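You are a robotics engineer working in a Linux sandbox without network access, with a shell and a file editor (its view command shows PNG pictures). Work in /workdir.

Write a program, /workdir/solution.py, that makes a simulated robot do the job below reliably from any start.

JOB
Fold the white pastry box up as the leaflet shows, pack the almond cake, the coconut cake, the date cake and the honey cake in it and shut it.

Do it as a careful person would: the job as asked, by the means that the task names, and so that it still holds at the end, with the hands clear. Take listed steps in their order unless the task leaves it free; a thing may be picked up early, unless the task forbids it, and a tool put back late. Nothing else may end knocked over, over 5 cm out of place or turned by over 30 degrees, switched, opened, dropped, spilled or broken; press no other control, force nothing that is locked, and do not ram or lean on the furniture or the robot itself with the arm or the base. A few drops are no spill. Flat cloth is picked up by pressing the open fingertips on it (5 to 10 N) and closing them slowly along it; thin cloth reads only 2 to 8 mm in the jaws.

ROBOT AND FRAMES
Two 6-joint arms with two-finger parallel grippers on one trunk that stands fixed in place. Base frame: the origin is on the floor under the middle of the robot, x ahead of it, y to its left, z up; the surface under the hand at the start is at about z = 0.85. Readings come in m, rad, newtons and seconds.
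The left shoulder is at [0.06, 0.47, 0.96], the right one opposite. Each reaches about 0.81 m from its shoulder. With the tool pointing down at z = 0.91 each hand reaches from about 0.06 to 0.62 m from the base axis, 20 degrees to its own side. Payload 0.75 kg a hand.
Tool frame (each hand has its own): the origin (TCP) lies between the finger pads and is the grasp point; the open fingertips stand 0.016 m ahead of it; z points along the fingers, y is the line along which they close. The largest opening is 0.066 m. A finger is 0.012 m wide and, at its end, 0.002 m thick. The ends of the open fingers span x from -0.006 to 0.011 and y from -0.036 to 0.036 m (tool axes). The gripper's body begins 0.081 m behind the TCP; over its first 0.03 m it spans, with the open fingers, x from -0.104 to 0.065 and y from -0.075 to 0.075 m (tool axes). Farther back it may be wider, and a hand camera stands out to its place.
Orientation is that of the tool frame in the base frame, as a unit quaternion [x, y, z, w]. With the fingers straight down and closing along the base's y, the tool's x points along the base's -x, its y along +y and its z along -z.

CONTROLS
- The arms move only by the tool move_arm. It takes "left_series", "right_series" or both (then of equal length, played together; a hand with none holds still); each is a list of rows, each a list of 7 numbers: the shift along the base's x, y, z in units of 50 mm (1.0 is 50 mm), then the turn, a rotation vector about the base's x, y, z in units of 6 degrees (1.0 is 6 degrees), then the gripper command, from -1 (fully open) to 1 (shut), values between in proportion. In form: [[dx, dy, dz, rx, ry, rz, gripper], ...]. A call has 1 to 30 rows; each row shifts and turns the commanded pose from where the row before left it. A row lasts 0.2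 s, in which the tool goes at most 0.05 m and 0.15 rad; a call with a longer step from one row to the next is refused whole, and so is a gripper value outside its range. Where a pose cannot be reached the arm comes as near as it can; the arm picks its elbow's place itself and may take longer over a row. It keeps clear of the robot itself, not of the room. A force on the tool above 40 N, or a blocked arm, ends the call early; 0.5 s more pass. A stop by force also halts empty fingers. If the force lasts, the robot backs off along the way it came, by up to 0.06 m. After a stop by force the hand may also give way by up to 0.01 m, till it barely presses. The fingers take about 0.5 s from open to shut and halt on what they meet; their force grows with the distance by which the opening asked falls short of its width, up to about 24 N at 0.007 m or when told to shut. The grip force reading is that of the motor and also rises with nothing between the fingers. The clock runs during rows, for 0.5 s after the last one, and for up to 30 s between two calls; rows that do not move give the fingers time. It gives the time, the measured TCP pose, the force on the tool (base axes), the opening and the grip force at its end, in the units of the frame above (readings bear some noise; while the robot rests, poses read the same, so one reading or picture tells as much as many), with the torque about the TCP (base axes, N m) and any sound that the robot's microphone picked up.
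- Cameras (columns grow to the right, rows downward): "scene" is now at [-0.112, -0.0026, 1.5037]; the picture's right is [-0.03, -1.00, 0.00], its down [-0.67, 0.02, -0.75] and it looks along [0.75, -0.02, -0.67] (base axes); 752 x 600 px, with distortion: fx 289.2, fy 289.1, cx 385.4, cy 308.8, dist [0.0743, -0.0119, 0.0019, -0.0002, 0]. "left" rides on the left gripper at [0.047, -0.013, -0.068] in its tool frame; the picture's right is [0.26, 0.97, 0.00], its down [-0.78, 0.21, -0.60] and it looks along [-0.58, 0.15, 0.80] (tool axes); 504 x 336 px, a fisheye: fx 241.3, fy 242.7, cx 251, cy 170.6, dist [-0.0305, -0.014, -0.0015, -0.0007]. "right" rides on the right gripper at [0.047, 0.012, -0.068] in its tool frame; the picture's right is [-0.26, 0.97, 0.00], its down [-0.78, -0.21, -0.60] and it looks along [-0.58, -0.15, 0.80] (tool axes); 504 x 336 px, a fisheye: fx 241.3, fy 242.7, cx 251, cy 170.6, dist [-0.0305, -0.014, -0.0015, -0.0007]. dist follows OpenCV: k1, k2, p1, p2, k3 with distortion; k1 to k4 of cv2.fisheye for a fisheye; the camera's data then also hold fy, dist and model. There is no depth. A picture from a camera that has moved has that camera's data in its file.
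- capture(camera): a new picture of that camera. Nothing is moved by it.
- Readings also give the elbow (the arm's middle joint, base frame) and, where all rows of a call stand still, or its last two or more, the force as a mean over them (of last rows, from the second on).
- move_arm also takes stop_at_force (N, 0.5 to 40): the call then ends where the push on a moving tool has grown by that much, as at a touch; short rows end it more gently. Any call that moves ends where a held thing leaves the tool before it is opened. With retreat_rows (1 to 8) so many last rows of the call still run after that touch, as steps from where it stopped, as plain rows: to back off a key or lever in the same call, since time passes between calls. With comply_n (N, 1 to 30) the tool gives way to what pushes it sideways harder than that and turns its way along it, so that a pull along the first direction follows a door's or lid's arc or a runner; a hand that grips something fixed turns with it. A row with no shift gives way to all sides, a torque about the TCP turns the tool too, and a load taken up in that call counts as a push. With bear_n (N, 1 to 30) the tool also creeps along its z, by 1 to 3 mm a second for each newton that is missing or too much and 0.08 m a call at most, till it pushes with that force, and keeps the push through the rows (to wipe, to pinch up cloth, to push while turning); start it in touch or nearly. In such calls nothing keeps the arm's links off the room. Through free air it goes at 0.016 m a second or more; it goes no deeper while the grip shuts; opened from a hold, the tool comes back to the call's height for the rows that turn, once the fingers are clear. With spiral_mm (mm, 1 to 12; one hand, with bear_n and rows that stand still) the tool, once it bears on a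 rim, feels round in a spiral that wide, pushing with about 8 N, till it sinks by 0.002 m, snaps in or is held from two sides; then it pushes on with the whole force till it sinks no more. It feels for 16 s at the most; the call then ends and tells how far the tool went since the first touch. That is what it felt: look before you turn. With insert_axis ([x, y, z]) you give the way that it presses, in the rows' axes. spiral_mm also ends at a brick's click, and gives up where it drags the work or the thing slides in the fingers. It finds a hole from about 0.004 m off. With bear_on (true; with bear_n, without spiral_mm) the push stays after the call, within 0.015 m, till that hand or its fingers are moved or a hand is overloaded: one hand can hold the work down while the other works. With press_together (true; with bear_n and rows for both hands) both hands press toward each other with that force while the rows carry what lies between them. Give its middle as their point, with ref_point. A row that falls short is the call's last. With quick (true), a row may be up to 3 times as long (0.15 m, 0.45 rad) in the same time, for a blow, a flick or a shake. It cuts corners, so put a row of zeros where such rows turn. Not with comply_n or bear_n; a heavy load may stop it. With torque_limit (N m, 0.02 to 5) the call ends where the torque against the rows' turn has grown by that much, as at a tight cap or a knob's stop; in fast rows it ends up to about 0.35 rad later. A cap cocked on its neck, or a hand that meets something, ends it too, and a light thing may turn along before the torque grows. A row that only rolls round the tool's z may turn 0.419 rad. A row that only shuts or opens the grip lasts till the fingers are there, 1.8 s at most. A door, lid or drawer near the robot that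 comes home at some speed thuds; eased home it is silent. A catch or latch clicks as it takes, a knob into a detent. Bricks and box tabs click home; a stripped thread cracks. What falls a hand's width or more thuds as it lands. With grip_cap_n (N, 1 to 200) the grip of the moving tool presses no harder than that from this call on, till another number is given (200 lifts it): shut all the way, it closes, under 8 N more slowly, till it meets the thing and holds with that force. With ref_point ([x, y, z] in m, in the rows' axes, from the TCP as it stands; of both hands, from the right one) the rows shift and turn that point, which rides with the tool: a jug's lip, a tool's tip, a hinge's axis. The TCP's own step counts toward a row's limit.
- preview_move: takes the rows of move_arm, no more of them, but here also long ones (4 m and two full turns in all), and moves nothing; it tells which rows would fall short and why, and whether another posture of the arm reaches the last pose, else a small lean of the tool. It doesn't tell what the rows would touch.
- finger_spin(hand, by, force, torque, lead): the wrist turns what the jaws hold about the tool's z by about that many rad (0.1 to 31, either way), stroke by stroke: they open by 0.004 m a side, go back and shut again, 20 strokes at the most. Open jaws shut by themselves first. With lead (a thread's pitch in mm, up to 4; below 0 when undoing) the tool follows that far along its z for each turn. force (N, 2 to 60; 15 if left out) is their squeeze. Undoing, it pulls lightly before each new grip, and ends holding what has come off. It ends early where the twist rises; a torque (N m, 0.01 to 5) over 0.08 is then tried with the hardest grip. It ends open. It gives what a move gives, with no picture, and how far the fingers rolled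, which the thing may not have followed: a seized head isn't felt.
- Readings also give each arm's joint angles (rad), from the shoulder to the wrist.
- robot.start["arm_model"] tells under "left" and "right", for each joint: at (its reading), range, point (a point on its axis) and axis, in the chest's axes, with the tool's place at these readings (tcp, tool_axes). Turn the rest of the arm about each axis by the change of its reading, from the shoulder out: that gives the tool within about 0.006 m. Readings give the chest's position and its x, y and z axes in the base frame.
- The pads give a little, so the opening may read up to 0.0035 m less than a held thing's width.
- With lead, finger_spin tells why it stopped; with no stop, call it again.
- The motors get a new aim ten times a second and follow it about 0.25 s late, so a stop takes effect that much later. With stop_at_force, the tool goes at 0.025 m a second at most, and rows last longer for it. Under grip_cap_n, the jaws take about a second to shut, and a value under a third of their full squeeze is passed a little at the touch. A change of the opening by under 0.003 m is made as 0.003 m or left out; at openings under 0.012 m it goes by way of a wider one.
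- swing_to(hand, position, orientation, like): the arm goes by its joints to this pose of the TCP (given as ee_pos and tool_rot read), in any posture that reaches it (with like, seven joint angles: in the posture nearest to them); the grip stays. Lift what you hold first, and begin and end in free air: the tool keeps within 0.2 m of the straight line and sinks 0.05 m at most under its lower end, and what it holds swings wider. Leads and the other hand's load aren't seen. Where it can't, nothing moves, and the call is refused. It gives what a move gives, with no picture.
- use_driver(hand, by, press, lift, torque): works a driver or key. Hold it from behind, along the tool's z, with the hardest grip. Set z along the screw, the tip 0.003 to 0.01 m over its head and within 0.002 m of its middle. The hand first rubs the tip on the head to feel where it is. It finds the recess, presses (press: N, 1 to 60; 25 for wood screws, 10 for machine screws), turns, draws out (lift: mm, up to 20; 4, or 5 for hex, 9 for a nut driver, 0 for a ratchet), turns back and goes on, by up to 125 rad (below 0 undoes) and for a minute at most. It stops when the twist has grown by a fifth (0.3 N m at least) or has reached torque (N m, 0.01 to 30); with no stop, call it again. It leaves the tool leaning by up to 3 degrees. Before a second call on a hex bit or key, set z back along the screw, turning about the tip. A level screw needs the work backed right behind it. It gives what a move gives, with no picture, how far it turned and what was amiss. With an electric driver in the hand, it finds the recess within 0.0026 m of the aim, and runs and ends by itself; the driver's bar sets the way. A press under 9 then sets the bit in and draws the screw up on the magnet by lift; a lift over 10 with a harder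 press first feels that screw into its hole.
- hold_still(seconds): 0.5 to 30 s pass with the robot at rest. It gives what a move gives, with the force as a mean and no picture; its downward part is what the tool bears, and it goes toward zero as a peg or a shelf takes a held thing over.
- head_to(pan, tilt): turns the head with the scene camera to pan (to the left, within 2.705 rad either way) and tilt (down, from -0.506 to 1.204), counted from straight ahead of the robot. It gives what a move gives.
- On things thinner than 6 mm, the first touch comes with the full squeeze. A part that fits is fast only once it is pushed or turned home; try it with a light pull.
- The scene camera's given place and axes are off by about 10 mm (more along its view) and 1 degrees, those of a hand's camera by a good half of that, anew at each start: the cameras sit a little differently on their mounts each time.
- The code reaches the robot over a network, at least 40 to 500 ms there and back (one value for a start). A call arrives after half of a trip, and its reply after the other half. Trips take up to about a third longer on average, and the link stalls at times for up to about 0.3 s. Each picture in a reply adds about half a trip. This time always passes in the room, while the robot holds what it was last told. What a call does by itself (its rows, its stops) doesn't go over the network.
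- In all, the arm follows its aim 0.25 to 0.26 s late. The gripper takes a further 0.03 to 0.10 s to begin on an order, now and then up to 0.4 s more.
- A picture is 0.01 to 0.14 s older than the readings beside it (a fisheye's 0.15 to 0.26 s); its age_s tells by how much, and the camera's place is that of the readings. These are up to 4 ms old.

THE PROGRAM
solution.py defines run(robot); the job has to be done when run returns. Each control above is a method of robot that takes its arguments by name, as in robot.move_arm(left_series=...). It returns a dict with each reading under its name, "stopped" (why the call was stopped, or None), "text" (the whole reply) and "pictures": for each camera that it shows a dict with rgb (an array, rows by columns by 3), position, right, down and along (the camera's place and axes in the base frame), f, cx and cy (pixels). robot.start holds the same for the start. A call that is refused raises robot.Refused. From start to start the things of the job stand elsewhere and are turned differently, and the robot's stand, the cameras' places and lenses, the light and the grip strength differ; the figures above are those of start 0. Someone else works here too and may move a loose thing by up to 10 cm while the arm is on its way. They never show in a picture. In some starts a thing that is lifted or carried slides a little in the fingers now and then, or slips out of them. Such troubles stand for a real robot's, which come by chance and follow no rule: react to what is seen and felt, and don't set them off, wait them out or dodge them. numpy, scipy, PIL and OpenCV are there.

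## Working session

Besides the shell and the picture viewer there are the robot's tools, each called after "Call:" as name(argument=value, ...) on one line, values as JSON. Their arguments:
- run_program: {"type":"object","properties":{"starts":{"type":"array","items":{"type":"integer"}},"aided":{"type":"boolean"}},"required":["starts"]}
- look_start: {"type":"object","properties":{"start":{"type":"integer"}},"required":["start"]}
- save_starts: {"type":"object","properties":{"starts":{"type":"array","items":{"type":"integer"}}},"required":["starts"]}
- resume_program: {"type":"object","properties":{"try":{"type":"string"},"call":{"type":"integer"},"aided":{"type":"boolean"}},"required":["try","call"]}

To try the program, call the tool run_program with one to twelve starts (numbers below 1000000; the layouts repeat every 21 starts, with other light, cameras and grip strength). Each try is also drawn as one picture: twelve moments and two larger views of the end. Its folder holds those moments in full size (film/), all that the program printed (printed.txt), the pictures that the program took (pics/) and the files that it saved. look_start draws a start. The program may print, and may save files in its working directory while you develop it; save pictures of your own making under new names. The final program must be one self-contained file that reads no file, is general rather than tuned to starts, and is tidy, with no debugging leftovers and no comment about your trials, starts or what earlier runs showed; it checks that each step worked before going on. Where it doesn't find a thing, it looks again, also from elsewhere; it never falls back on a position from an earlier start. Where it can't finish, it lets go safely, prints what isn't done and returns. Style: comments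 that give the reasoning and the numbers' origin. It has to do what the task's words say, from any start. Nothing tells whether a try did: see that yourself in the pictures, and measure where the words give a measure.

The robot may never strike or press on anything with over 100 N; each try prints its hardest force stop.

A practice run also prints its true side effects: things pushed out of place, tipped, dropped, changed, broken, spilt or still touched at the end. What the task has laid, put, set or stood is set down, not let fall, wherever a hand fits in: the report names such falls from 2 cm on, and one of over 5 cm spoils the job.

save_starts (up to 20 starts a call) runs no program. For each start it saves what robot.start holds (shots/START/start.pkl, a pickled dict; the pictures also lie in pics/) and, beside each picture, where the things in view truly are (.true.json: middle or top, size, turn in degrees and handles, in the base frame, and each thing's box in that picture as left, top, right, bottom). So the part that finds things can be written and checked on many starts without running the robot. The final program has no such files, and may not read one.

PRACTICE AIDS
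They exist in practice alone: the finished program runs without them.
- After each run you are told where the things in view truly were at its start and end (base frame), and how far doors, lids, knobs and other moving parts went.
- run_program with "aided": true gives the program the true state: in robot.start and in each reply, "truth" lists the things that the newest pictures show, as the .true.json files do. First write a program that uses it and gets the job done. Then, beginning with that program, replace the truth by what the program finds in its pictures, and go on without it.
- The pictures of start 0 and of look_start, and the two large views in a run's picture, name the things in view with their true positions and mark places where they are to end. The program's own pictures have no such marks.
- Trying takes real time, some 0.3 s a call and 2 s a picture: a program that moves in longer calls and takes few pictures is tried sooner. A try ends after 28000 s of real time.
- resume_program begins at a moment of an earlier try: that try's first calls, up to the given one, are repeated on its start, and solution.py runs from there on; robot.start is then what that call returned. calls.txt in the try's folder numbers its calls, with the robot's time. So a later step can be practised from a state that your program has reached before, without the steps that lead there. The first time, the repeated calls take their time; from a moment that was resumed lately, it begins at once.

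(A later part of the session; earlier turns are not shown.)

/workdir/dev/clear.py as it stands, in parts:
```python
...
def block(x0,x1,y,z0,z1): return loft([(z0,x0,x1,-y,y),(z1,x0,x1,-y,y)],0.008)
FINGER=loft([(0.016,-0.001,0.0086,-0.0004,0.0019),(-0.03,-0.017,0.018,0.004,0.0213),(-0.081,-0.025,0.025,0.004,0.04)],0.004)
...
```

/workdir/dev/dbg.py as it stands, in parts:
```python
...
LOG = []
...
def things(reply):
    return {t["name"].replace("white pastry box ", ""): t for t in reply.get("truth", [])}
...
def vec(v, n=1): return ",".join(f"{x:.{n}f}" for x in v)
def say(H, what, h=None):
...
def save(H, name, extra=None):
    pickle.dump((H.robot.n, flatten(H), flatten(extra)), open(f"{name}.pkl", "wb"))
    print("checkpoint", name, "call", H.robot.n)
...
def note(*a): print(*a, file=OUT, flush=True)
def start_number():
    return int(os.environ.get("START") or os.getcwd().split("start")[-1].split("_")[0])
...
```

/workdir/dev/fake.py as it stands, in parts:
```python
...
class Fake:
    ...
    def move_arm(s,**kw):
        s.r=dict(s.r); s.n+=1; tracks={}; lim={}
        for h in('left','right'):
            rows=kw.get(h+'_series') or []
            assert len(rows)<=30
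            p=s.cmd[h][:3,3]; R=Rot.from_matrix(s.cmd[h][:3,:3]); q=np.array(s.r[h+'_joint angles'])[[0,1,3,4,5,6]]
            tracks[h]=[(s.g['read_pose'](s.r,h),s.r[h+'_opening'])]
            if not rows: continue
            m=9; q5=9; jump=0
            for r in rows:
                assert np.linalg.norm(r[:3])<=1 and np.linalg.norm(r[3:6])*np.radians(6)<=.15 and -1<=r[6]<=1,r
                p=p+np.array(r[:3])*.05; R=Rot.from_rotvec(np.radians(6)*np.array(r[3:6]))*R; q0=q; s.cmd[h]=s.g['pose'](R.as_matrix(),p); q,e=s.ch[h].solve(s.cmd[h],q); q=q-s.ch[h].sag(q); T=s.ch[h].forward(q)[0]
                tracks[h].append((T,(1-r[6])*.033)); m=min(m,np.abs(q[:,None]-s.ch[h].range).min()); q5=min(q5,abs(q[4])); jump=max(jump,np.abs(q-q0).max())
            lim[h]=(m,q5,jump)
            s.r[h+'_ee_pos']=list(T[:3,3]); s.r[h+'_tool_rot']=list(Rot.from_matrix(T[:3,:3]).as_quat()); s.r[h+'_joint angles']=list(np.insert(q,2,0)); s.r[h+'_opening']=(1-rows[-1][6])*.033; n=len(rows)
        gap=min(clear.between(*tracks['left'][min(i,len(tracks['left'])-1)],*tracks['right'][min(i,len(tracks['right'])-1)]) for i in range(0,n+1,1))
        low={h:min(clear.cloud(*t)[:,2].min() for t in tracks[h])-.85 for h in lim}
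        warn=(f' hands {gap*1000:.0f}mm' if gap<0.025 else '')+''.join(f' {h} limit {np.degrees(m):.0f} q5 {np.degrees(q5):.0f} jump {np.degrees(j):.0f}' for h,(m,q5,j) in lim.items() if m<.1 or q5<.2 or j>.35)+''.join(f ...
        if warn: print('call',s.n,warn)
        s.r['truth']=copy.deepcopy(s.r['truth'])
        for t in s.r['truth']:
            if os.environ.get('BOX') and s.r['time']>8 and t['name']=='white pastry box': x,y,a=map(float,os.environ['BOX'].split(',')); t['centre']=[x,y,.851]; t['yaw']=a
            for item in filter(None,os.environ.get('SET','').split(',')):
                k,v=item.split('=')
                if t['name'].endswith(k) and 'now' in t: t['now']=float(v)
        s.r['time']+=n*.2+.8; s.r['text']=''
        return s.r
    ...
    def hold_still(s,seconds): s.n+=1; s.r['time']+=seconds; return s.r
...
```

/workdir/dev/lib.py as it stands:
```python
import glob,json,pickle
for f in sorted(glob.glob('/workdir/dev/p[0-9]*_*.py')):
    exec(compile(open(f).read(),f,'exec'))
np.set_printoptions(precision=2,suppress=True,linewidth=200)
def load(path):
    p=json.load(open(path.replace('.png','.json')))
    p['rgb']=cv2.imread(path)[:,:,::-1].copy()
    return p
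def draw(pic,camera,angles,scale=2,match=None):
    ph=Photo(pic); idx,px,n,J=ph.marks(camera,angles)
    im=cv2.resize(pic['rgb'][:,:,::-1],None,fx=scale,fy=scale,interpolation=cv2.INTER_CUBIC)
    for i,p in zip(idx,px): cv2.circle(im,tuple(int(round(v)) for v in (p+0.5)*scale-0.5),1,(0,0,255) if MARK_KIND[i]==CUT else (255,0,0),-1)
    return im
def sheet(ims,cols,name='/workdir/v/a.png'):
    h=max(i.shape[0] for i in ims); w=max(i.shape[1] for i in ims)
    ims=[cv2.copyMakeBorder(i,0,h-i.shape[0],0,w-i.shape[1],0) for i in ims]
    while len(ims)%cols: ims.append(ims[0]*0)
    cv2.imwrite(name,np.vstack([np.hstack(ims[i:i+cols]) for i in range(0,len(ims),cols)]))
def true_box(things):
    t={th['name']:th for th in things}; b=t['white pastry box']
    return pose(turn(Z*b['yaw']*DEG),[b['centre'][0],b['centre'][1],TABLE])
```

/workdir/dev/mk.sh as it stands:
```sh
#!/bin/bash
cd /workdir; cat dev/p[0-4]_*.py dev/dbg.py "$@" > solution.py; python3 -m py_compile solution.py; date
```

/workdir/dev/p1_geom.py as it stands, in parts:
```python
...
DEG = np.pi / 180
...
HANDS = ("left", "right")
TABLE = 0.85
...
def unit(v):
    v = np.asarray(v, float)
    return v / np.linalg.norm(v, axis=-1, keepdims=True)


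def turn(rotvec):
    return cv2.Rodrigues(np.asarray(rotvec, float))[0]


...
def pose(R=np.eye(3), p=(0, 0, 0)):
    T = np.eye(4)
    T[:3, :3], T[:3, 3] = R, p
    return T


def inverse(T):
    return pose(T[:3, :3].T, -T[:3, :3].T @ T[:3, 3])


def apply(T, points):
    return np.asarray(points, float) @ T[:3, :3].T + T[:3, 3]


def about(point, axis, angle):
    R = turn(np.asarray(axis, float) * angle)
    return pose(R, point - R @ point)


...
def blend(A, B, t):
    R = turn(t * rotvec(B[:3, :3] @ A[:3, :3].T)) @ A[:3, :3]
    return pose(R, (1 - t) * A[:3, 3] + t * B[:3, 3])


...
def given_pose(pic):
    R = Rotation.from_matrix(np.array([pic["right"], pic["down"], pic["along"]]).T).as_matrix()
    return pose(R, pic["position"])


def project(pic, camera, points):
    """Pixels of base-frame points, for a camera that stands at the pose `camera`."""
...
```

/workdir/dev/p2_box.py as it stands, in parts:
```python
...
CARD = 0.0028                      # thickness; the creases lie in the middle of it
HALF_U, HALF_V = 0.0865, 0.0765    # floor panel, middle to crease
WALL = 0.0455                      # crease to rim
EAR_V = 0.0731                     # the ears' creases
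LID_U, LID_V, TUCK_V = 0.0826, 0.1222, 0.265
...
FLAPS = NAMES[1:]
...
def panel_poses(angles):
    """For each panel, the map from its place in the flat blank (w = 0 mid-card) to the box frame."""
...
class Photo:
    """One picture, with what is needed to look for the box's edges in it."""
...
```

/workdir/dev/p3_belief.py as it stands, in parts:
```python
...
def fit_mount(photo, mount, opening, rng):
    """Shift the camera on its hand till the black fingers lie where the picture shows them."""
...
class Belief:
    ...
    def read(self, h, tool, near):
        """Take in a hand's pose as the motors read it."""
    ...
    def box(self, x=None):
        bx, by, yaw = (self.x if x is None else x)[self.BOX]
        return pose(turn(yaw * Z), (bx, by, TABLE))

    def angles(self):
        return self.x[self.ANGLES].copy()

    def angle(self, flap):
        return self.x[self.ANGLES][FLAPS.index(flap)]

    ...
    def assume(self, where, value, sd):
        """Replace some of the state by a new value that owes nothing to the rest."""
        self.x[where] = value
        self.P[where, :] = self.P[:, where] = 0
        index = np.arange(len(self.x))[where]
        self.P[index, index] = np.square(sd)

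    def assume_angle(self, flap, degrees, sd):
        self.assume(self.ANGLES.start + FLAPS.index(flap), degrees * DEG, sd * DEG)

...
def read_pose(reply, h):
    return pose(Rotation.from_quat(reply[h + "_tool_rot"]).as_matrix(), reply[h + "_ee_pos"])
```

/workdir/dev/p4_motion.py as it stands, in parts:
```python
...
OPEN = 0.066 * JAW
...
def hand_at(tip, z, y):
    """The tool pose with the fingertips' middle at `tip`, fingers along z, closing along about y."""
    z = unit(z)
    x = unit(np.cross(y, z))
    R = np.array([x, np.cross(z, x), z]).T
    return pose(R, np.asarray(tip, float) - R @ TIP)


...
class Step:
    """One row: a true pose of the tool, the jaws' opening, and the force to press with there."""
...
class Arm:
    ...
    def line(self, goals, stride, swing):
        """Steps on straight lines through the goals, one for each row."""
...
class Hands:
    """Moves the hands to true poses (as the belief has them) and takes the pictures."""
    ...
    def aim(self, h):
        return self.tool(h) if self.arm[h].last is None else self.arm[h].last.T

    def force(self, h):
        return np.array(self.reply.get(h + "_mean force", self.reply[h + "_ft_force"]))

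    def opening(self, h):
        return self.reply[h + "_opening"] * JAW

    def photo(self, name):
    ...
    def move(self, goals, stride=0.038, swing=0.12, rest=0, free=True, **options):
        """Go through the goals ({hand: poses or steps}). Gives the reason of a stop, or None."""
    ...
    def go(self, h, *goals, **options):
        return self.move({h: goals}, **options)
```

```bash
cd /workdir; cat > dev/xh.py <<'EOF'

L, R = HANDS
def tilted(u, v):
    return unit([np.tan(u * DEG), np.tan(v * DEG), -1])
def ramp(x, xs, ys): return float(np.interp(x, xs, ys))
def cs(a): return np.cos(a * DEG), np.sin(a * DEG)
def up(T, d): return pose(p=d * Z) @ T

def see(H, name, tag="", loud=False):
    ph = H.photo(name); b = H.belief
    if name != "scene" and name not in b.mount:
        b.mount[name], w = fit_mount(ph, b.given_mount[name], H.opening(name), b.rng)
    m = b.see(name, ph)
    if loud: say(H, f"see {name} {tag} match {m:.2f} est {vec(b.x[b.BOX] * (1000, 1000, 1 / DEG))} ")

ALIAS = {"front wall": "front", "wall top": "top", "inner wall": "inner", "back wall": "back", "lid flap": "tuck", "left lid wing": "left wing", "right lid wing": "right wing"}
def cheat(H):
    b = H.belief; t = things(LOG[-1][3]); x = t.get("white pastry box")
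    if FAKE: return
    if x: b.assume(b.BOX, [x["centre"][0], x["centre"][1], x["yaw"] * DEG], [0.0005, 0.0005, 0.005])
    for n, v in t.items():
        n = ALIAS.get(n, n)
        if n in FLAPS: b.assume_angle(n, v["now"], 0.7)
FAKE = os.getcwd() == "/tmp"

class Lab:
    def __init__(s, H): s.H, s.b = H, H.belief
    def at(s, p, z, y): return s.b.box() @ hand_at(p, z, y)
    def F(s, f): return s.b.box()[:3, :3] @ np.array(f, float)
    def expect(s, **angles):
        for n, a in angles.items(): s.b.assume_angle(n.replace("_", " "), a, 4)
        cheat(s.H)
    def deg(s, n): return s.b.angle(n) / DEG
    def begin(s, robot):
        H, b, at = s.H, s.b, s.at
        t = things(robot.start)["white pastry box"]
        b.assume(b.BOX, [t["centre"][0], t["centre"][1], t["yaw"] * DEG], [0.001, 0.001, 0.005])
        b.see("scene", Photo(robot.start["pictures"]["scene"]))
        H.move({L: [at((-0.02, 0.03, 0.09), tilted(0, 0), -X)], R: [at((0.22, -0.05, 0.10), tilted(-20, 0), -X)]}, rest=2); see(H, L); see(H, R)
    def drag(s, goal, n=3):
        H, b, at = s.H, s.b, s.at
        for k in range(n):
            d = np.r_[goal, TABLE] - b.box()[:3, 3]
            if np.linalg.norm(d) < 0.015: break
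            if FAKE: b.x[b.BOX][:2] = goal
            d = d * 1.55 * min(1, 0.13 / np.linalg.norm(d))
            T = at((-0.02, 0.06, 0.0028), tilted(0, 0), -X)
            H.go(L, up(T, 0.02), up(T, 0.007), Step(T, push=(0, 0, -9)), Step(T, push=(0, 0, -9)), Step(pose(p=d) @ T, push=(0, 0, -9)), Step(pose(p=d) @ T, push=(0, 0, -9)), pose(p=d + 0.03 * Z) @ T, stride=0.025)
            cheat(H); say(H, "dragged")
    def hold(s, h, p, z, N=15, y=-X, side=(0, 0, 0), other=None):
        H = s.H; T = s.at(p, z, y)
        goals = {h: [Step(up(T, 0.06), 0.0), up(T, 0.012), Step(T, push=(0, 0, -N))]}
        if other: goals[L if h == R else R] = other
        H.move(goals)
        more = N + 1.3 * (N - H.force(h)[2])
        s.firm = {h: [Step(T, push=np.array([0, 0, -more]) + s.F(side))]}; say(H, f"hold {more:.0f}", h)
    def padder(s, c, o, sign, lean=0):
        c = np.array([c[0], c[1], CARD / 2])
        def pad(rad, a, tilt, gap=0.04, lift=0.0, push=(0, 0, 0)):
            (ca, sa), (ct, st), (cl, sl) = cs(a), cs(tilt), cs(lean)
            low = o * ct - Z * st; z = -o * st - Z * ct; z = z * cl + np.cross(Z, o) * sl
            p = c + rad * (o * ca + Z * sa) + ramp(a, (0, 60), (0.001, 0.002)) * (o * sa - Z * ca) + Z * (lift + 0.0048 * abs(sl))
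            return Step(s.at(p - low * gap / 2, z, sign * low), gap, s.F(push))
        return pad
    def fold(s, h, name, c, o, r, peak, N, sign, lean=0, end_tilt=35, split=False, last=5):
        H = s.H; pad = s.padder(c, o, sign, lean)
        H.move({h: [pad(r + 0.007, 0, 10, lift=0.03), pad(r + 0.007, 0, 10, lift=0.006)], **s.firm}); s.firm = {}
        rows = [pad(r + 0.006, 0, 10, push=-6 * Z), pad(r + 0.006, 0, 10, push=-6 * Z), pad(r + 0.002, 0, 10, push=-5 * Z - 3 * o),
                pad(r, 0, 10, push=-5 * Z - 0.6 * N * o), pad(r, 0, 10, push=-4 * Z - N * o), pad(r, 0, 10, push=-N * o)]
        def step(a):
            ca, sa = cs(a)
            push = -ramp(a, (40, 70), (N, 0)) * (o * ca + Z * sa) + ramp(a, (0, 16, 70, peak), (0, 5, 4, last)) * (Z * ca - o * sa)
            return pad(r - ramp(a, (40, 70), (0, 0.012)), a, ramp(a, (30, 100), (10, end_tilt)), ramp(a, (60, 120), (0.04, 0.028)), push=push)
        arc = [5, 12, 20, 30, 40, 50, 60, 70] + list(np.linspace(70, peak, int((peak - 70) / 14) + 2)[1:])
        if split:
            H.go(h, *rows, *map(step, arc[:4])); say(H, "30", h); rows, arc = [], arc[4:]
            H.go(h, *map(step, arc[:4])); say(H, "70", h); arc = arc[4:]
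        H.go(h, *rows, *map(step, arc), rest=1, stride=0.05, swing=0.15); say(H, f"{name} peak", h)
        H.go(h, pad(r, (peak + 80) / 2, end_tilt, 0.028), pad(r + 0.025, 70, end_tilt, 0.028), free=False); say(H, "rest")
    def ear(s, h, which, end, start_tilt=30, end_tilt=12):
        H, b = s.H, s.b; sg = 1 if which == "right" else -1; e = 1 if end == "back" else -1
        P = panel_poses(b.angles())[which + " side"]
        def hand(p, gap, tilt, centred=False):
            ct, st = cs(tilt); inward = -sg * X * ct + Z * st
            return Step(s.at(apply(P, p) - inward * gap / 2, -sg * X * st - Z * ct, sg * inward), gap)
        def f(a, lift=0.0):
            r = ramp(a, (30, 90), (0.044, 0.04)); ca, sa = cs(a)
            return hand([sg * (HALF_U + ramp(a, (30, 110), (0.018, 0.024)) + lift), e * (EAR_V + r * ca), r * sa], ramp(a, (10, 65), (0.0, 0.055)), ramp(a, (30, 100), (start_tilt, end_tilt)))
        shut = hand([sg * (HALF_U + 0.024), e * (EAR_V - 0.03), 0.002], 0, end_tilt)
        H.go(h, f(-25, 0.055), f(-25), *map(f, (-5, 12, 30, 48, 66, 84, 105, 130)), Step(blend(f(130).T, shut.T, 0.5), 0.03), shut, free=False, rest=2); say(H, "squeezed", h)
        H.go(h, Step(shut.T, 0.04), f(130), f(100, 0.01), f(80, 0.055), free=False); say(H, "ear done")
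    def roll(s, h, u=-0.005, tilt=38, end_tilt=-5, sign=-1):
        H = s.H; pad = s.padder((u, -HALF_V), -Y, sign)
        def clamp(near, far, push=(0, 0, 0), gap=None):
            near, far = np.array([u, *near]), np.array([u, *far]); g = unit(far - near)
            return Step(s.at((near + far) / 2, np.cross(g, X), -sign * g), np.linalg.norm(far - near) if gap is None else gap, s.F(push))
        H.go(h, pad(0.064, 0, tilt, OPEN, lift=0.06), pad(0.064, 0, tilt, OPEN, lift=0.008), pad(0.058, 0, tilt, OPEN, lift=0.002),
             pad(0.049, 0, tilt, OPEN, lift=0.002, push=6 * Y),
             *[pad(ramp(a, (0, 20, 60), (0.049, 0.045, 0.031)), a, tilt, OPEN, push=ramp(a, (20, 50), (6, 0)) * Y + 4 * (Z * cs(a)[0] + Y * cs(a)[1])) for a in (8, 18, 30, 45, 60, 75, 90)], rest=1)
        say(H, "front up", h)
        v = -HALF_V - 0.0015; keep = 4 * Y
        H.go(h, clamp((v, 0.031), (-0.041, 0.062), keep), clamp((v, 0.031), (-0.036, 0.048), keep), clamp((v, 0.030), (-0.037, 0.034), keep - 4 * Z), rest=1); say(H, "top over", h)
        H.go(h, clamp((v, 0.023), (-0.043, 0.023), keep - 4 * Z), clamp((v, 0.017), (-0.053, 0.016), keep / 2 - 4 * Z), rest=1); say(H, "inner down", h)
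        H.go(h, clamp((v, 0.014), (-0.066, 0.014 + 0.012 * np.tan(end_tilt * DEG)), gap=0.0), rest=3, free=False); say(H, "pinched", h)
EOF
cat > dev/x9.py <<'EOF'


def tray(s, H, variant):
    b, at = s.b, s.at
    s.drag((0.385, 0.125))
    H.move({L: [at((-0.13, -0.02, 0.04), tilted(10, 0), -X)], R: [at((0.08, 0, 0.06), tilted(-30, 0), -X)]}, rest=2); see(H, L); see(H, R)
    N = (17, 19, 15, 17)[variant % 4]
    s.hold(R, (0.02, 0.0, 0.004), tilted(-30, 5), 26, side=(-5, 0, 0))
    for k in range(2):
        s.fold(L, "left side", (-HALF_U, 0), -X, WALL, 136, N + 3 * k, 1, split=variant == 0); s.expect(left_side=73)
        if s.deg("left side") > 20: break
    else: return
    H.move({R: [up(H.aim(R), 0.04), Step(at((0.14, -0.02, 0.04), tilted(-15, 0), -X), 0.04)], L: [at((-0.09, 0.0, 0.08), tilted(20, 0), -X)]}, rest=2); cheat(H); see(H, R)
    s.hold(L, (-0.02, 0.0, 0.0035), tilted(18, 0), 26, side=(5, 0, 0))
    for k in range(2):
        s.fold(R, "right side", (HALF_U, 0), X, WALL, 136, N - 2 + 3 * k, -1); s.expect(right_side=73)
        if s.deg("right side") > 20: break
    else: return
    s.ear(R, "right", "front", end_tilt=15); s.expect(right_front_ear=91)
    s.ear(R, "right", "back", end_tilt=20); s.expect(right_back_ear=91)
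    H.move({R: [Step(at((0.10, 0.03, 0.09), tilted(-25, 0), -X), 0.0)], L: [up(H.aim(L), 0.06), at((-0.11, 0.06, 0.09), tilted(25, 0), -X)]})
    s.hold(R, (0.035, 0.025, 0.0035), tilted(-27, -5), 20)
    s.ear(L, "left", "back"); s.expect(left_back_ear=91)
    s.ear(L, "left", "front"); s.expect(left_front_ear=91)
    H.move({L: [Step(at((-0.01, -0.15, 0.05), tilted(0, 10), Y), 0.04)], **s.firm}, rest=2); cheat(H); see(H, L, loud=True)
    save(H, "ears")
    s.fold(L, "inner", (-0.008, -0.1249), -Y, 0.0471, 172, (14, 18, 10, 14)[variant % 4], -1, split=True, last=10); s.expect(top=46, inner=46)
    if s.deg("top") + s.deg("inner") < 50: return
    s.roll(L, tilt=(38, 38, 38, 30)[variant % 4])
    pinch = H.aim(L)
    H.go(L, Step(pinch, 0.035), up(pinch, 0.06), rest=2, free=False); s.expect(front=90, top=90, inner=90, left_side=90, right_side=90); see(H, L, loud=True); H.photo("scene")
    save(H, "tray")
    return s.deg("inner") > 70 and s.deg("front") > 75


def reversal(s, H):
    b, at = s.b, s.at
    s.drag((0.385, 0.125))
    H.move({L: [at((-0.13, -0.02, 0.04), tilted(10, 0), -X)], R: [at((0.08, 0, 0.06), tilted(-30, 0), -X)]}, rest=2); see(H, L); see(H, R)
    s.hold(R, (0.02, 0.0, 0.004), tilted(-30, 5), 26, side=(-5, 0, 0))
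    s.fold(L, "left side", (-HALF_U, 0), -X, WALL, 95, 18, 1)
    pad = s.padder((-HALF_U, 0), -X, 1)
    def sweep(angles, **k): H.go(L, *[pad(0.034, a, 35) for a in angles], free=False, **k)
    H.go(L, pad(0.06, 30, 35), pad(0.04, 30, 35), free=False)
    for dwell in (0, 0, 15):
        sweep((40, 60, 80, 100, 105), rest=2); say(H, "at peak", L)
        if dwell: H.note(H.robot.hold_still(seconds=dwell)); say(H, "dwelt", L)
        sweep((100,), rest=2); say(H, "100", L)
        if dwell:
            for a in (85, 70, 55): sweep((a,), rest=2); say(H, f"{a}", L)
        sweep((80, 60, 40, 30), rest=2); say(H, "rest", L)
    for a in (60, 75, 90): sweep((a,), rest=2); say(H, f"{a}", L)
    sweep((110, 125, 143), rest=1); say(H, "peak"); H.go(L, pad(0.05, 110, 35), pad(0.07, 90, 35), free=False); say(H, "rest")
    for low in (35, 3):
        rod = lambda a, r=0.036: Step(at((-HALF_U - r * cs(a)[0] + 0.003 * cs(a)[1], 0, 0.003 + r * cs(a)[1]), tilted(0, 0), -X), 0.0)
        H.go(L, rod(110, 0.07), rod(110), *[rod(a) for a in np.linspace(90, low, 6)], rest=2, free=False); say(H, "opened", L)
        H.go(L, *[rod(a) for a in np.linspace(low, 110, 5)], rod(110, 0.07), free=False); say(H, "rest")


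def lid(s, H, variant):
    b, at = s.b, s.at
    wing, tuck = ((172, 172), (140, 172), (120, 172), (172, 150), (140, 150), (120, 130), (155, 140))[variant]
    def carry(goal):
        T = at((-0.01, -0.073, 0.02), -Z, Y)
        H.move({L: [Step(up(T, 0.04), 0.035), T, Step(T, 0.0)], R: [up(H.aim(R), 0.07), at((0.2, 0.1, 0.1), tilted(-30, 0), -X)]}, rest=2, free=False)
        G = pose(turn(goal[2] * DEG * Z), (goal[0], goal[1], TABLE)) @ inverse(b.box()) @ T
        H.go(L, up(T, 0.004), up(G, 0.004), G, G, Step(G, 0.035), Step(G, 0.035), up(G, 0.06), free=False)
        b.x[b.BOX] = goal[0], goal[1], goal[2] * DEG; cheat(H); say(H, "carried", L)
    carry((0.265, 0.12, -88))
    H.move({R: [Step(at((0.13, 0.18, 0.04), tilted(-15, 15), -X), 0.04)], L: [at((-0.05, 0.1, 0.09), tilted(15, 0), -X)]}, rest=2); see(H, R, loud=True); see(H, L)
    s.hold(L, (-0.02, 0.19, 0.0035), tilted(18, 0), 26, side=(5, 0, 0))
    for k in range(2):
        s.fold(R, "right wing", (LID_U, 0.19), X, 0.0374, wing, 15 + 3 * k, -1, lean=15); s.expect(right_wing=80)
        if s.deg("right wing") > 20: break
    else: return
    H.move({L: [up(H.aim(L), 0.03), Step(at((-0.12, 0.18, 0.04), tilted(10, 0), -X), 0.04)]}, rest=2); cheat(H); see(H, L)
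    s.hold(R, (0.02, 0.185, 0.004), tilted(-27, 20), 26, side=(-5, 0, 0))
    for k in range(2):
        s.fold(L, "left wing", (-LID_U, 0.2), -X, 0.0374, wing, 17 + 3 * k, 1); s.expect(left_wing=80)
        if s.deg("left wing") > 20: break
    else: return
    H.go(L, Step(at((-0.04, 0.29, 0.07), tilted(20, -10), Y), 0.04), rest=2); cheat(H); see(H, L)
    for k in range(2):
        s.fold(L, "tuck", (-0.035, TUCK_V), Y, 0.037, tuck, 17 + 3 * k, 1, lean=-25, end_tilt=10); s.expect(tuck=80)
        if s.deg("tuck") > 20: break
    else: return
    H.move({R: [up(H.aim(R), 0.07), at((0.06, 0.03, 0.08), tilted(-27, 0), -X)], L: [Step(at((-0.083, 0.2, 0.08), -Z, -X), 0.04)]}, rest=2); cheat(H); see(H, L, loud=True); H.photo("scene")
    save(H, "flaps")
    s.hold(R, (0.04, 0.02, 0.0035), tilted(-25, 0), 15)
    pin = apply(panel_poses(b.angles())["left wing"], (-LID_U - 0.02, 0.2, 0))
    def raised(a, gap=0.0):
        M = about(np.array([0, HALF_V, CARD / 2]), X, a * DEG)
        return Step(at(apply(M, pin), tilted(0, 0.6 * a), -X), gap)
    H.go(L, raised(0, 0.04), raised(0), raised(0), raised(0), *map(raised, range(10, 91, 10)), rest=1, free=False); say(H, "raised", L)
    H.go(L, *map(raised, range(80, 44, -10)), raised(47, 0.04), raised(47, 0.04), pose(p=s.F((0, -0.04, 0.06))) @ raised(47).T, free=False); s.expect(back=47); say(H, "lid rests")
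    save(H, "open")
    def hook(back, lid, gap=OPEN, along=0.122, tilt=0, push=(0, 0, 0), off=0.0):
        q = b.angles(); q[FLAPS.index("back")], q[FLAPS.index("lid")] = back * DEG, lid * DEG
        P = panel_poses(q)["lid"]; p = apply(P, (-0.02, LID_V + along, -0.0025 - off))
        edge = apply(P, (-0.02, TUCK_V, -0.0025 - off)); p[1] = max(p[1], edge[1])
        g = np.array([0, *cs(tilt)])
        return Step(at(p - g * gap / 2, np.cross(g, X) + 0.15 * X, g), gap, s.F(push))
    G = at((0.045, -0.073, 0.022), tilted(-30, 0), -Y)
    a0, l0 = s.deg("back"), s.deg("lid")
    H.move({R: [up(H.aim(R), 0.06), Step(up(G, 0.05), 0.035), G, Step(G, 0.0)], L: [Step(up(hook(a0, l0, off=0.012).T, 0.05), OPEN), hook(a0, l0, off=0.012)]}, rest=2, free=False); say(H, "hooked", L)
    H.go(L, *[hook(a, l0) for a in np.linspace(a0, 90, 5)], *[hook(90, a) for a in (15, 30, 45)], free=False, rest=1); say(H, "half", L)
    B = at((0.06, HALF_V + 0.016, 0.02), tilted(-30, -10), -X)
    H.go(R, Step(G, 0.035), Step(G, 0.035), pose(p=s.F((0.04, 0, 0.05))) @ G, Step(pose(p=s.F((0.07, 0, 0.02))) @ B, 0.0), B, free=False); cheat(H); say(H, "behind", R)
    H.go(L, hook(90, 58, tilt=15), hook(90, 70, tilt=35), free=False, rest=1); say(H, "nearly", L); H.photo("scene"); H.photo(L)
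    H.go(L, hook(90, 72, tilt=38, gap=0.045), hook(90, 72, tilt=40, gap=0.034), free=False, rest=2); say(H, "tuck in", L); H.photo("scene")
    H.go(L, hook(90, 79, tilt=38, gap=0.034), free=False, rest=1); say(H, "entered", L)
    H.go(L, hook(90, 79, tilt=15, gap=0.05), hook(90, 84, tilt=0, gap=0.03), hook(90, 90, tilt=0, gap=0.03, push=-8 * Z), free=False, rest=2); say(H, "shut", L)
    H.move({L: [up(H.aim(L), 0.02), up(H.aim(L), 0.1)], R: [pose(p=s.F((0.05, 0.03, 0.05))) @ B]}, rest=5); say(H, "let go"); H.photo("scene"); H.photo(L)
    H.note(H.robot.hold_still(seconds=3)); say(H, "later")


def work(robot):
    H = Hands(robot); variant = start_number() // 21
    s = Lab(H); s.begin(robot)
    if variant == 7: return reversal(s, H)
    if tray(s, H, variant): lid(s, H, variant)
EOF
dev/mk.sh dev/xh.py dev/x9.py; START=0 python3 dev/fake.py 0; cut -c1-60 /tmp/out.txt | tr '\n' '|' | sed 's/ tip[^|]*//g; s/ box[^|]*//g';  START=147 python3 dev/fake.py 0
```

```text
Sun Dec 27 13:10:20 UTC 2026
call 4  hands 1mm
call 5  hands 1mm
call 8  right low -45
call 9  right low -55
call 14  right low -55
call 18  hands 17mm
call 19  hands 18mm
call 25  right limit 10 q5 67 jump 22
checkpoint ears call 31
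call 37  hands 21mm
call 38  hands 6mm
call 39  hands 1mm
call 40  hands 3mm
call 41  hands 4mm
checkpoint tray call 43
call 44  hands 2mm right limit 8 q5 62 jump 26
call 51  hands 1mm
call 52  hands 16mm
call 55  right low -50
call 56  right low -61
call 57  hands 17mm
call 64  right low -61
checkpoint flaps call 66
checkpoint open call 69
call 71  hands 15mm
call 72  hands 1mm
end: call 84 time 168
[4 t=6] dragged|[8 t=11] hold 34|[10 t=15] 30|[11 t=16] 70|[12 t=18] left side peak|[13 t=20] rest|[16 t=24] hold 34|[18 t=30] right side peak|[19 t=31] rest|[20 t=36] squeezed|[21 t=38] ear done|[22 t=42] squeezed|[23 t=44] ear done|[25 t=48] hold 20|[26 t=52] squeezed|[27 t=54] ear done|[28 t=59] squeezed|[29 t=61] ear done|[31 t=65] see left  match 0.00 est 385.0,125.0,-94.0 |[33 t=69] 30|[34 t=70] 70|[35 t=73] inner peak|[36 t=74] rest|[37 t=78] front up|[38 t=80] top over|[39 t=82] inner down|[40 t=83] pinched|[42 t=85] see left  match 0.00 est 385.0,125.0,-94.0 |[45 t=91] carried|[47 t=95] see right  match 0.00 est 265.0,120.0,-88.0 |[49 t=97] hold 34|[51 t=103] right wing peak|[52 t=105] rest|[55 t=109] hold 34|[57 t=116] left wing peak|[58 t=117] rest|[62 t=128] tuck peak|[63 t=129] rest|[65 t=133] see left  match 0.00 est 265.0,120.0,-88.0 |[67 t=135] hold 8|[68 t=139] raised|[69 t=141] lid rests|[70 t=146] hooked|[71 t=149] half|[72 t=154] behind|[73 t=156] nearly|[77 t=158] tuck in|[79 t=159] entered|[80 t=162] shut|[81 t=164] let go|[84 t=168] later|call 4  hands 1mm
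call 5  hands 1mm
call 8  right low -45
call 9  right low -55
end: call 34 time 72
```

```bash
cd /workdir; cat > dev/t9.py <<'EOF'
exec(open('/workdir/dev/lib.py').read())
import sys; sys.path.insert(0,'/workdir/dev'); import clear
ims=[]
for run,f in (('013_start21','082_scene'),('014_start21',None)):
    d=f'/workdir/runs/{run}'
    f=f or sorted(glob.glob(d+'/pics/*scene.png'))[-1].split('/')[-1][:-4]
    pic=load(f'{d}/pics/{f}.png'); log=pickle.load(open(d+'/log.pkl','rb')); r=[x for n,a,k,x in log if a=='move_arm'][-1]
    cam=given_pose(pic); S=4
    im=cv2.resize(np.clip((pic['rgb'][:,:,::-1]/255.)**0.55*255,0,255).astype(np.uint8),None,fx=S,fy=S,interpolation=cv2.INTER_CUBIC); im2=im.copy()
    for h in HANDS:
        T=read_pose(r,h)
        for (x0,x1,y,z0,z1),c in zip(((-0.04,0.04,0.075,-0.125,-0.081),(0.03,0.065,0.03,-0.11,-0.075),(-0.104,-0.035,0.025,-0.14,-0.081),(0,0.001,0.001,0.015,0.016)),((0,0,255),(0,255,0),(255,0,0),(0,255,255))):
            P=np.array([(x,yy,z) for x in(x0,x1) for yy in(-y,y) for z in(z0,z1)]); px=((project(pic,cam,apply(T,P))+.5)*S).astype(int)
            for i in range(8):
                for j in range(i):
                    if bin(i^j).count('1')==1: cv2.line(im2,tuple(px[i]),tuple(px[j]),c,1)
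    ims+= [im[190*S:370*S,250*S:470*S],im2[190*S:370*S,250*S:470*S]]
sheet(ims,2)
EOF
python3 dev/t9.py
```

```text
(no output)
```

View /workdir/v/a.png

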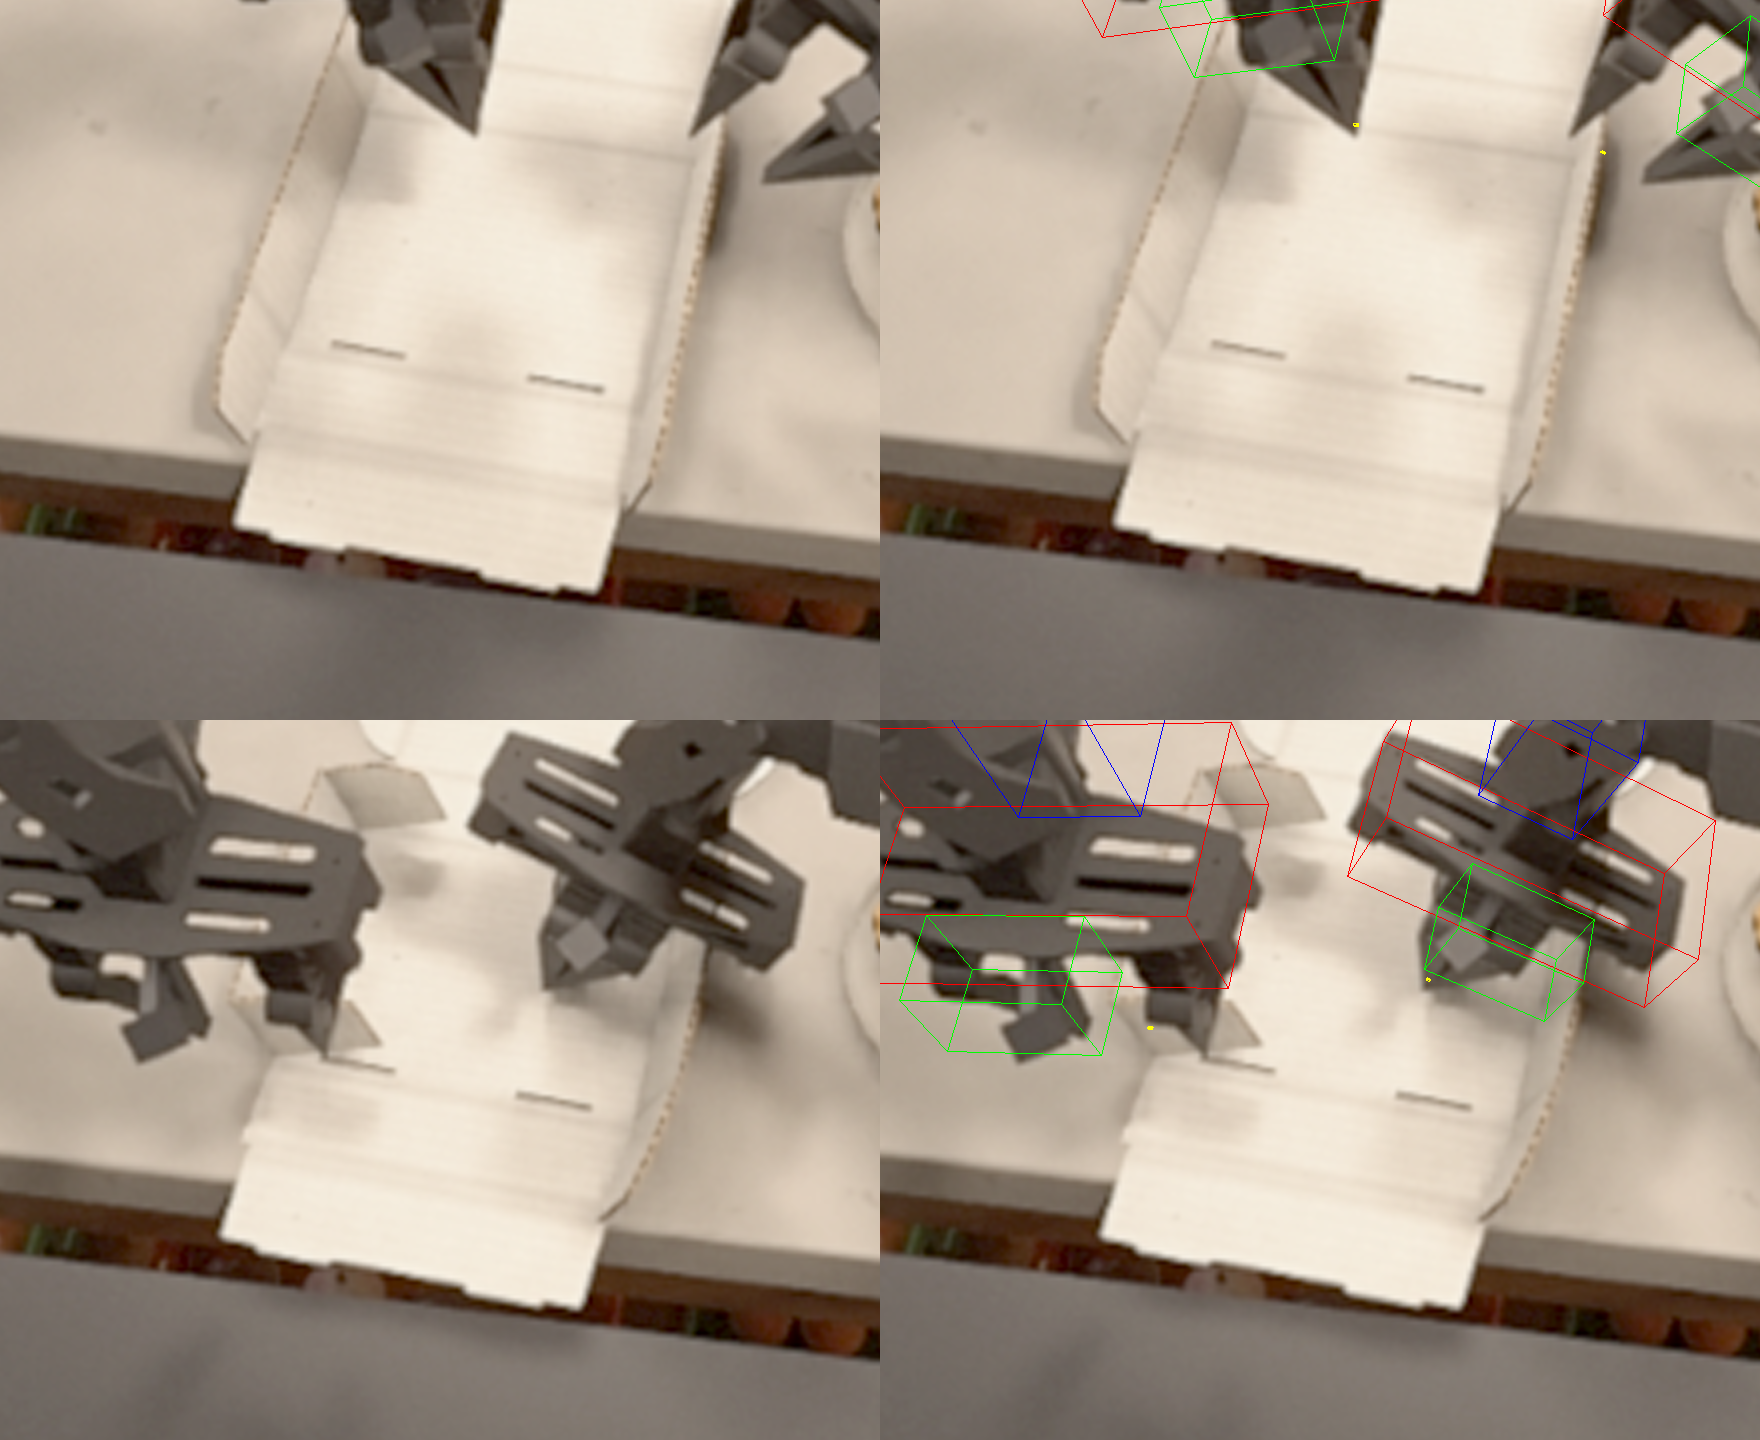

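```bash
cd /workdir; python3 - <<'EOF'
s=open('dev/clear.py').read()
i=s.index('BODY=')
s=s[:i]+'''PARTS=[('bar',block(-0.037,0.037,0.075,-0.108,-0.081)),('eye',block(0.035,0.065,0.024,-0.095,-0.068)),('d405',block(-0.104,-0.06,0.022,-0.15,-0.103)),('mount',block(-0.06,-0.02,0.02,-0.165,-0.115)),('motor',block(-0.028,0.028,0.028,-0.25,-0.108))]
BODY=np.vstack([p for n,p in PARTS]); LABEL=['finger']*(2*len(FINGER))+sum([[n]*len(p) for n,p in PARTS],[])
def cloud(T,gap):
    f=FINGER+(0,gap/2,0)
    return np.vstack([f,f*(1,-1,1),BODY])@T[:3,:3].T+T[:3,3]
def between(A,ga,B,gb):
    d,i=cKDTree(cloud(A,ga)).query(cloud(B,gb),distance_upper_bound=0.08); j=d.argmin()
    return (d[j],LABEL[i[j]],LABEL[j]) if d[j]<1 else (1,'','')
'''
open('dev/clear.py','w').write(s)
s=open('dev/fake.py').read()
a=s.index("        gap=min(clear"); b=s.index("        if warn:")
s=s[:a]+"        warn=''.join(f' {h} limit {np.degrees(m):.0f} q5 {np.degrees(q5):.0f} jump {np.degrees(j):.0f}' for h,(m,q5,j) in lim.items() if m<.1 or q5<.2 or j>.45)\n"+s[b:]
open('dev/fake.py','w').write(s)
s=open('dev/dbg.py').read()
s+='''
if os.getcwd() == "/tmp":
    import sys; sys.path.insert(0, "/workdir/dev"); import clear
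    _move = Hands.move
    def move(self, goals, stride=0.038, swing=0.12, **k):
        tr = {h: [Step(self.aim(h), self.arm[h].gap)] + (self.arm[h].line(goals[h], stride, swing) if h in goals else []) for h in HANDS}
        n = max(map(len, tr.values())); pick = lambda h, i: tr[h][min(i, len(tr[h]) - 1)]
        d, i = min((clear.between(pick("left", i).T, pick("left", i).gap, pick("right", i).T, pick("right", i).gap), i) for i in range(1, n))
        if d[0] < 0.022: print(f"call {self.robot.n + 1} line {sys._getframe(2).f_lineno} {sys._getframe(1).f_code.co_name}/{sys._getframe(2).f_code.co_name}: row {i}/{n - 1} hands {d[0] * 1000:.0f} mm L {d[1]} R {d[2]}")
        return _move(self, goals, stride, swing, **k)
    Hands.move = move
'''
open('dev/dbg.py','w').write(s)
EOF
dev/mk.sh dev/xh.py dev/x9.py; START=0 python3 dev/fake.py 0
```

```text
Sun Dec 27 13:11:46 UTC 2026
call 4 line 847 go/drag: row 15/15 hands 4 mm L bar R finger
call 5 line 1024 tray/work: row 1/6 hands 1 mm L bar R finger
call 20 line 889 go/ear: row 13/16 hands 21 mm L bar R bar
checkpoint ears call 31
call 38 line 901 go/roll: row 7/7 hands 4 mm L bar R bar
call 39 line 902 go/roll: row 2/2 hands 3 mm L bar R bar
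call 40 line 903 go/roll: row 1/1 hands 2 mm L bar R bar
call 41 line 934 go/tray: row 2/3 hands 1 mm L bar R bar
checkpoint tray call 43
call 44 line 972 carry/lid: row 1/7 hands 1 mm L bar R bar
call 44  right limit 8 q5 62 jump 26
call 51 line 877 go/fold: row 10/22 hands 18 mm L bar R bar
checkpoint flaps call 66
checkpoint open call 69
call 71 line 1009 go/lid: row 8/8 hands 18 mm L finger R d405
call 72 line 1011 go/lid: row 4/20 hands 7 mm L d405 R d405
end: call 84 time 168
```

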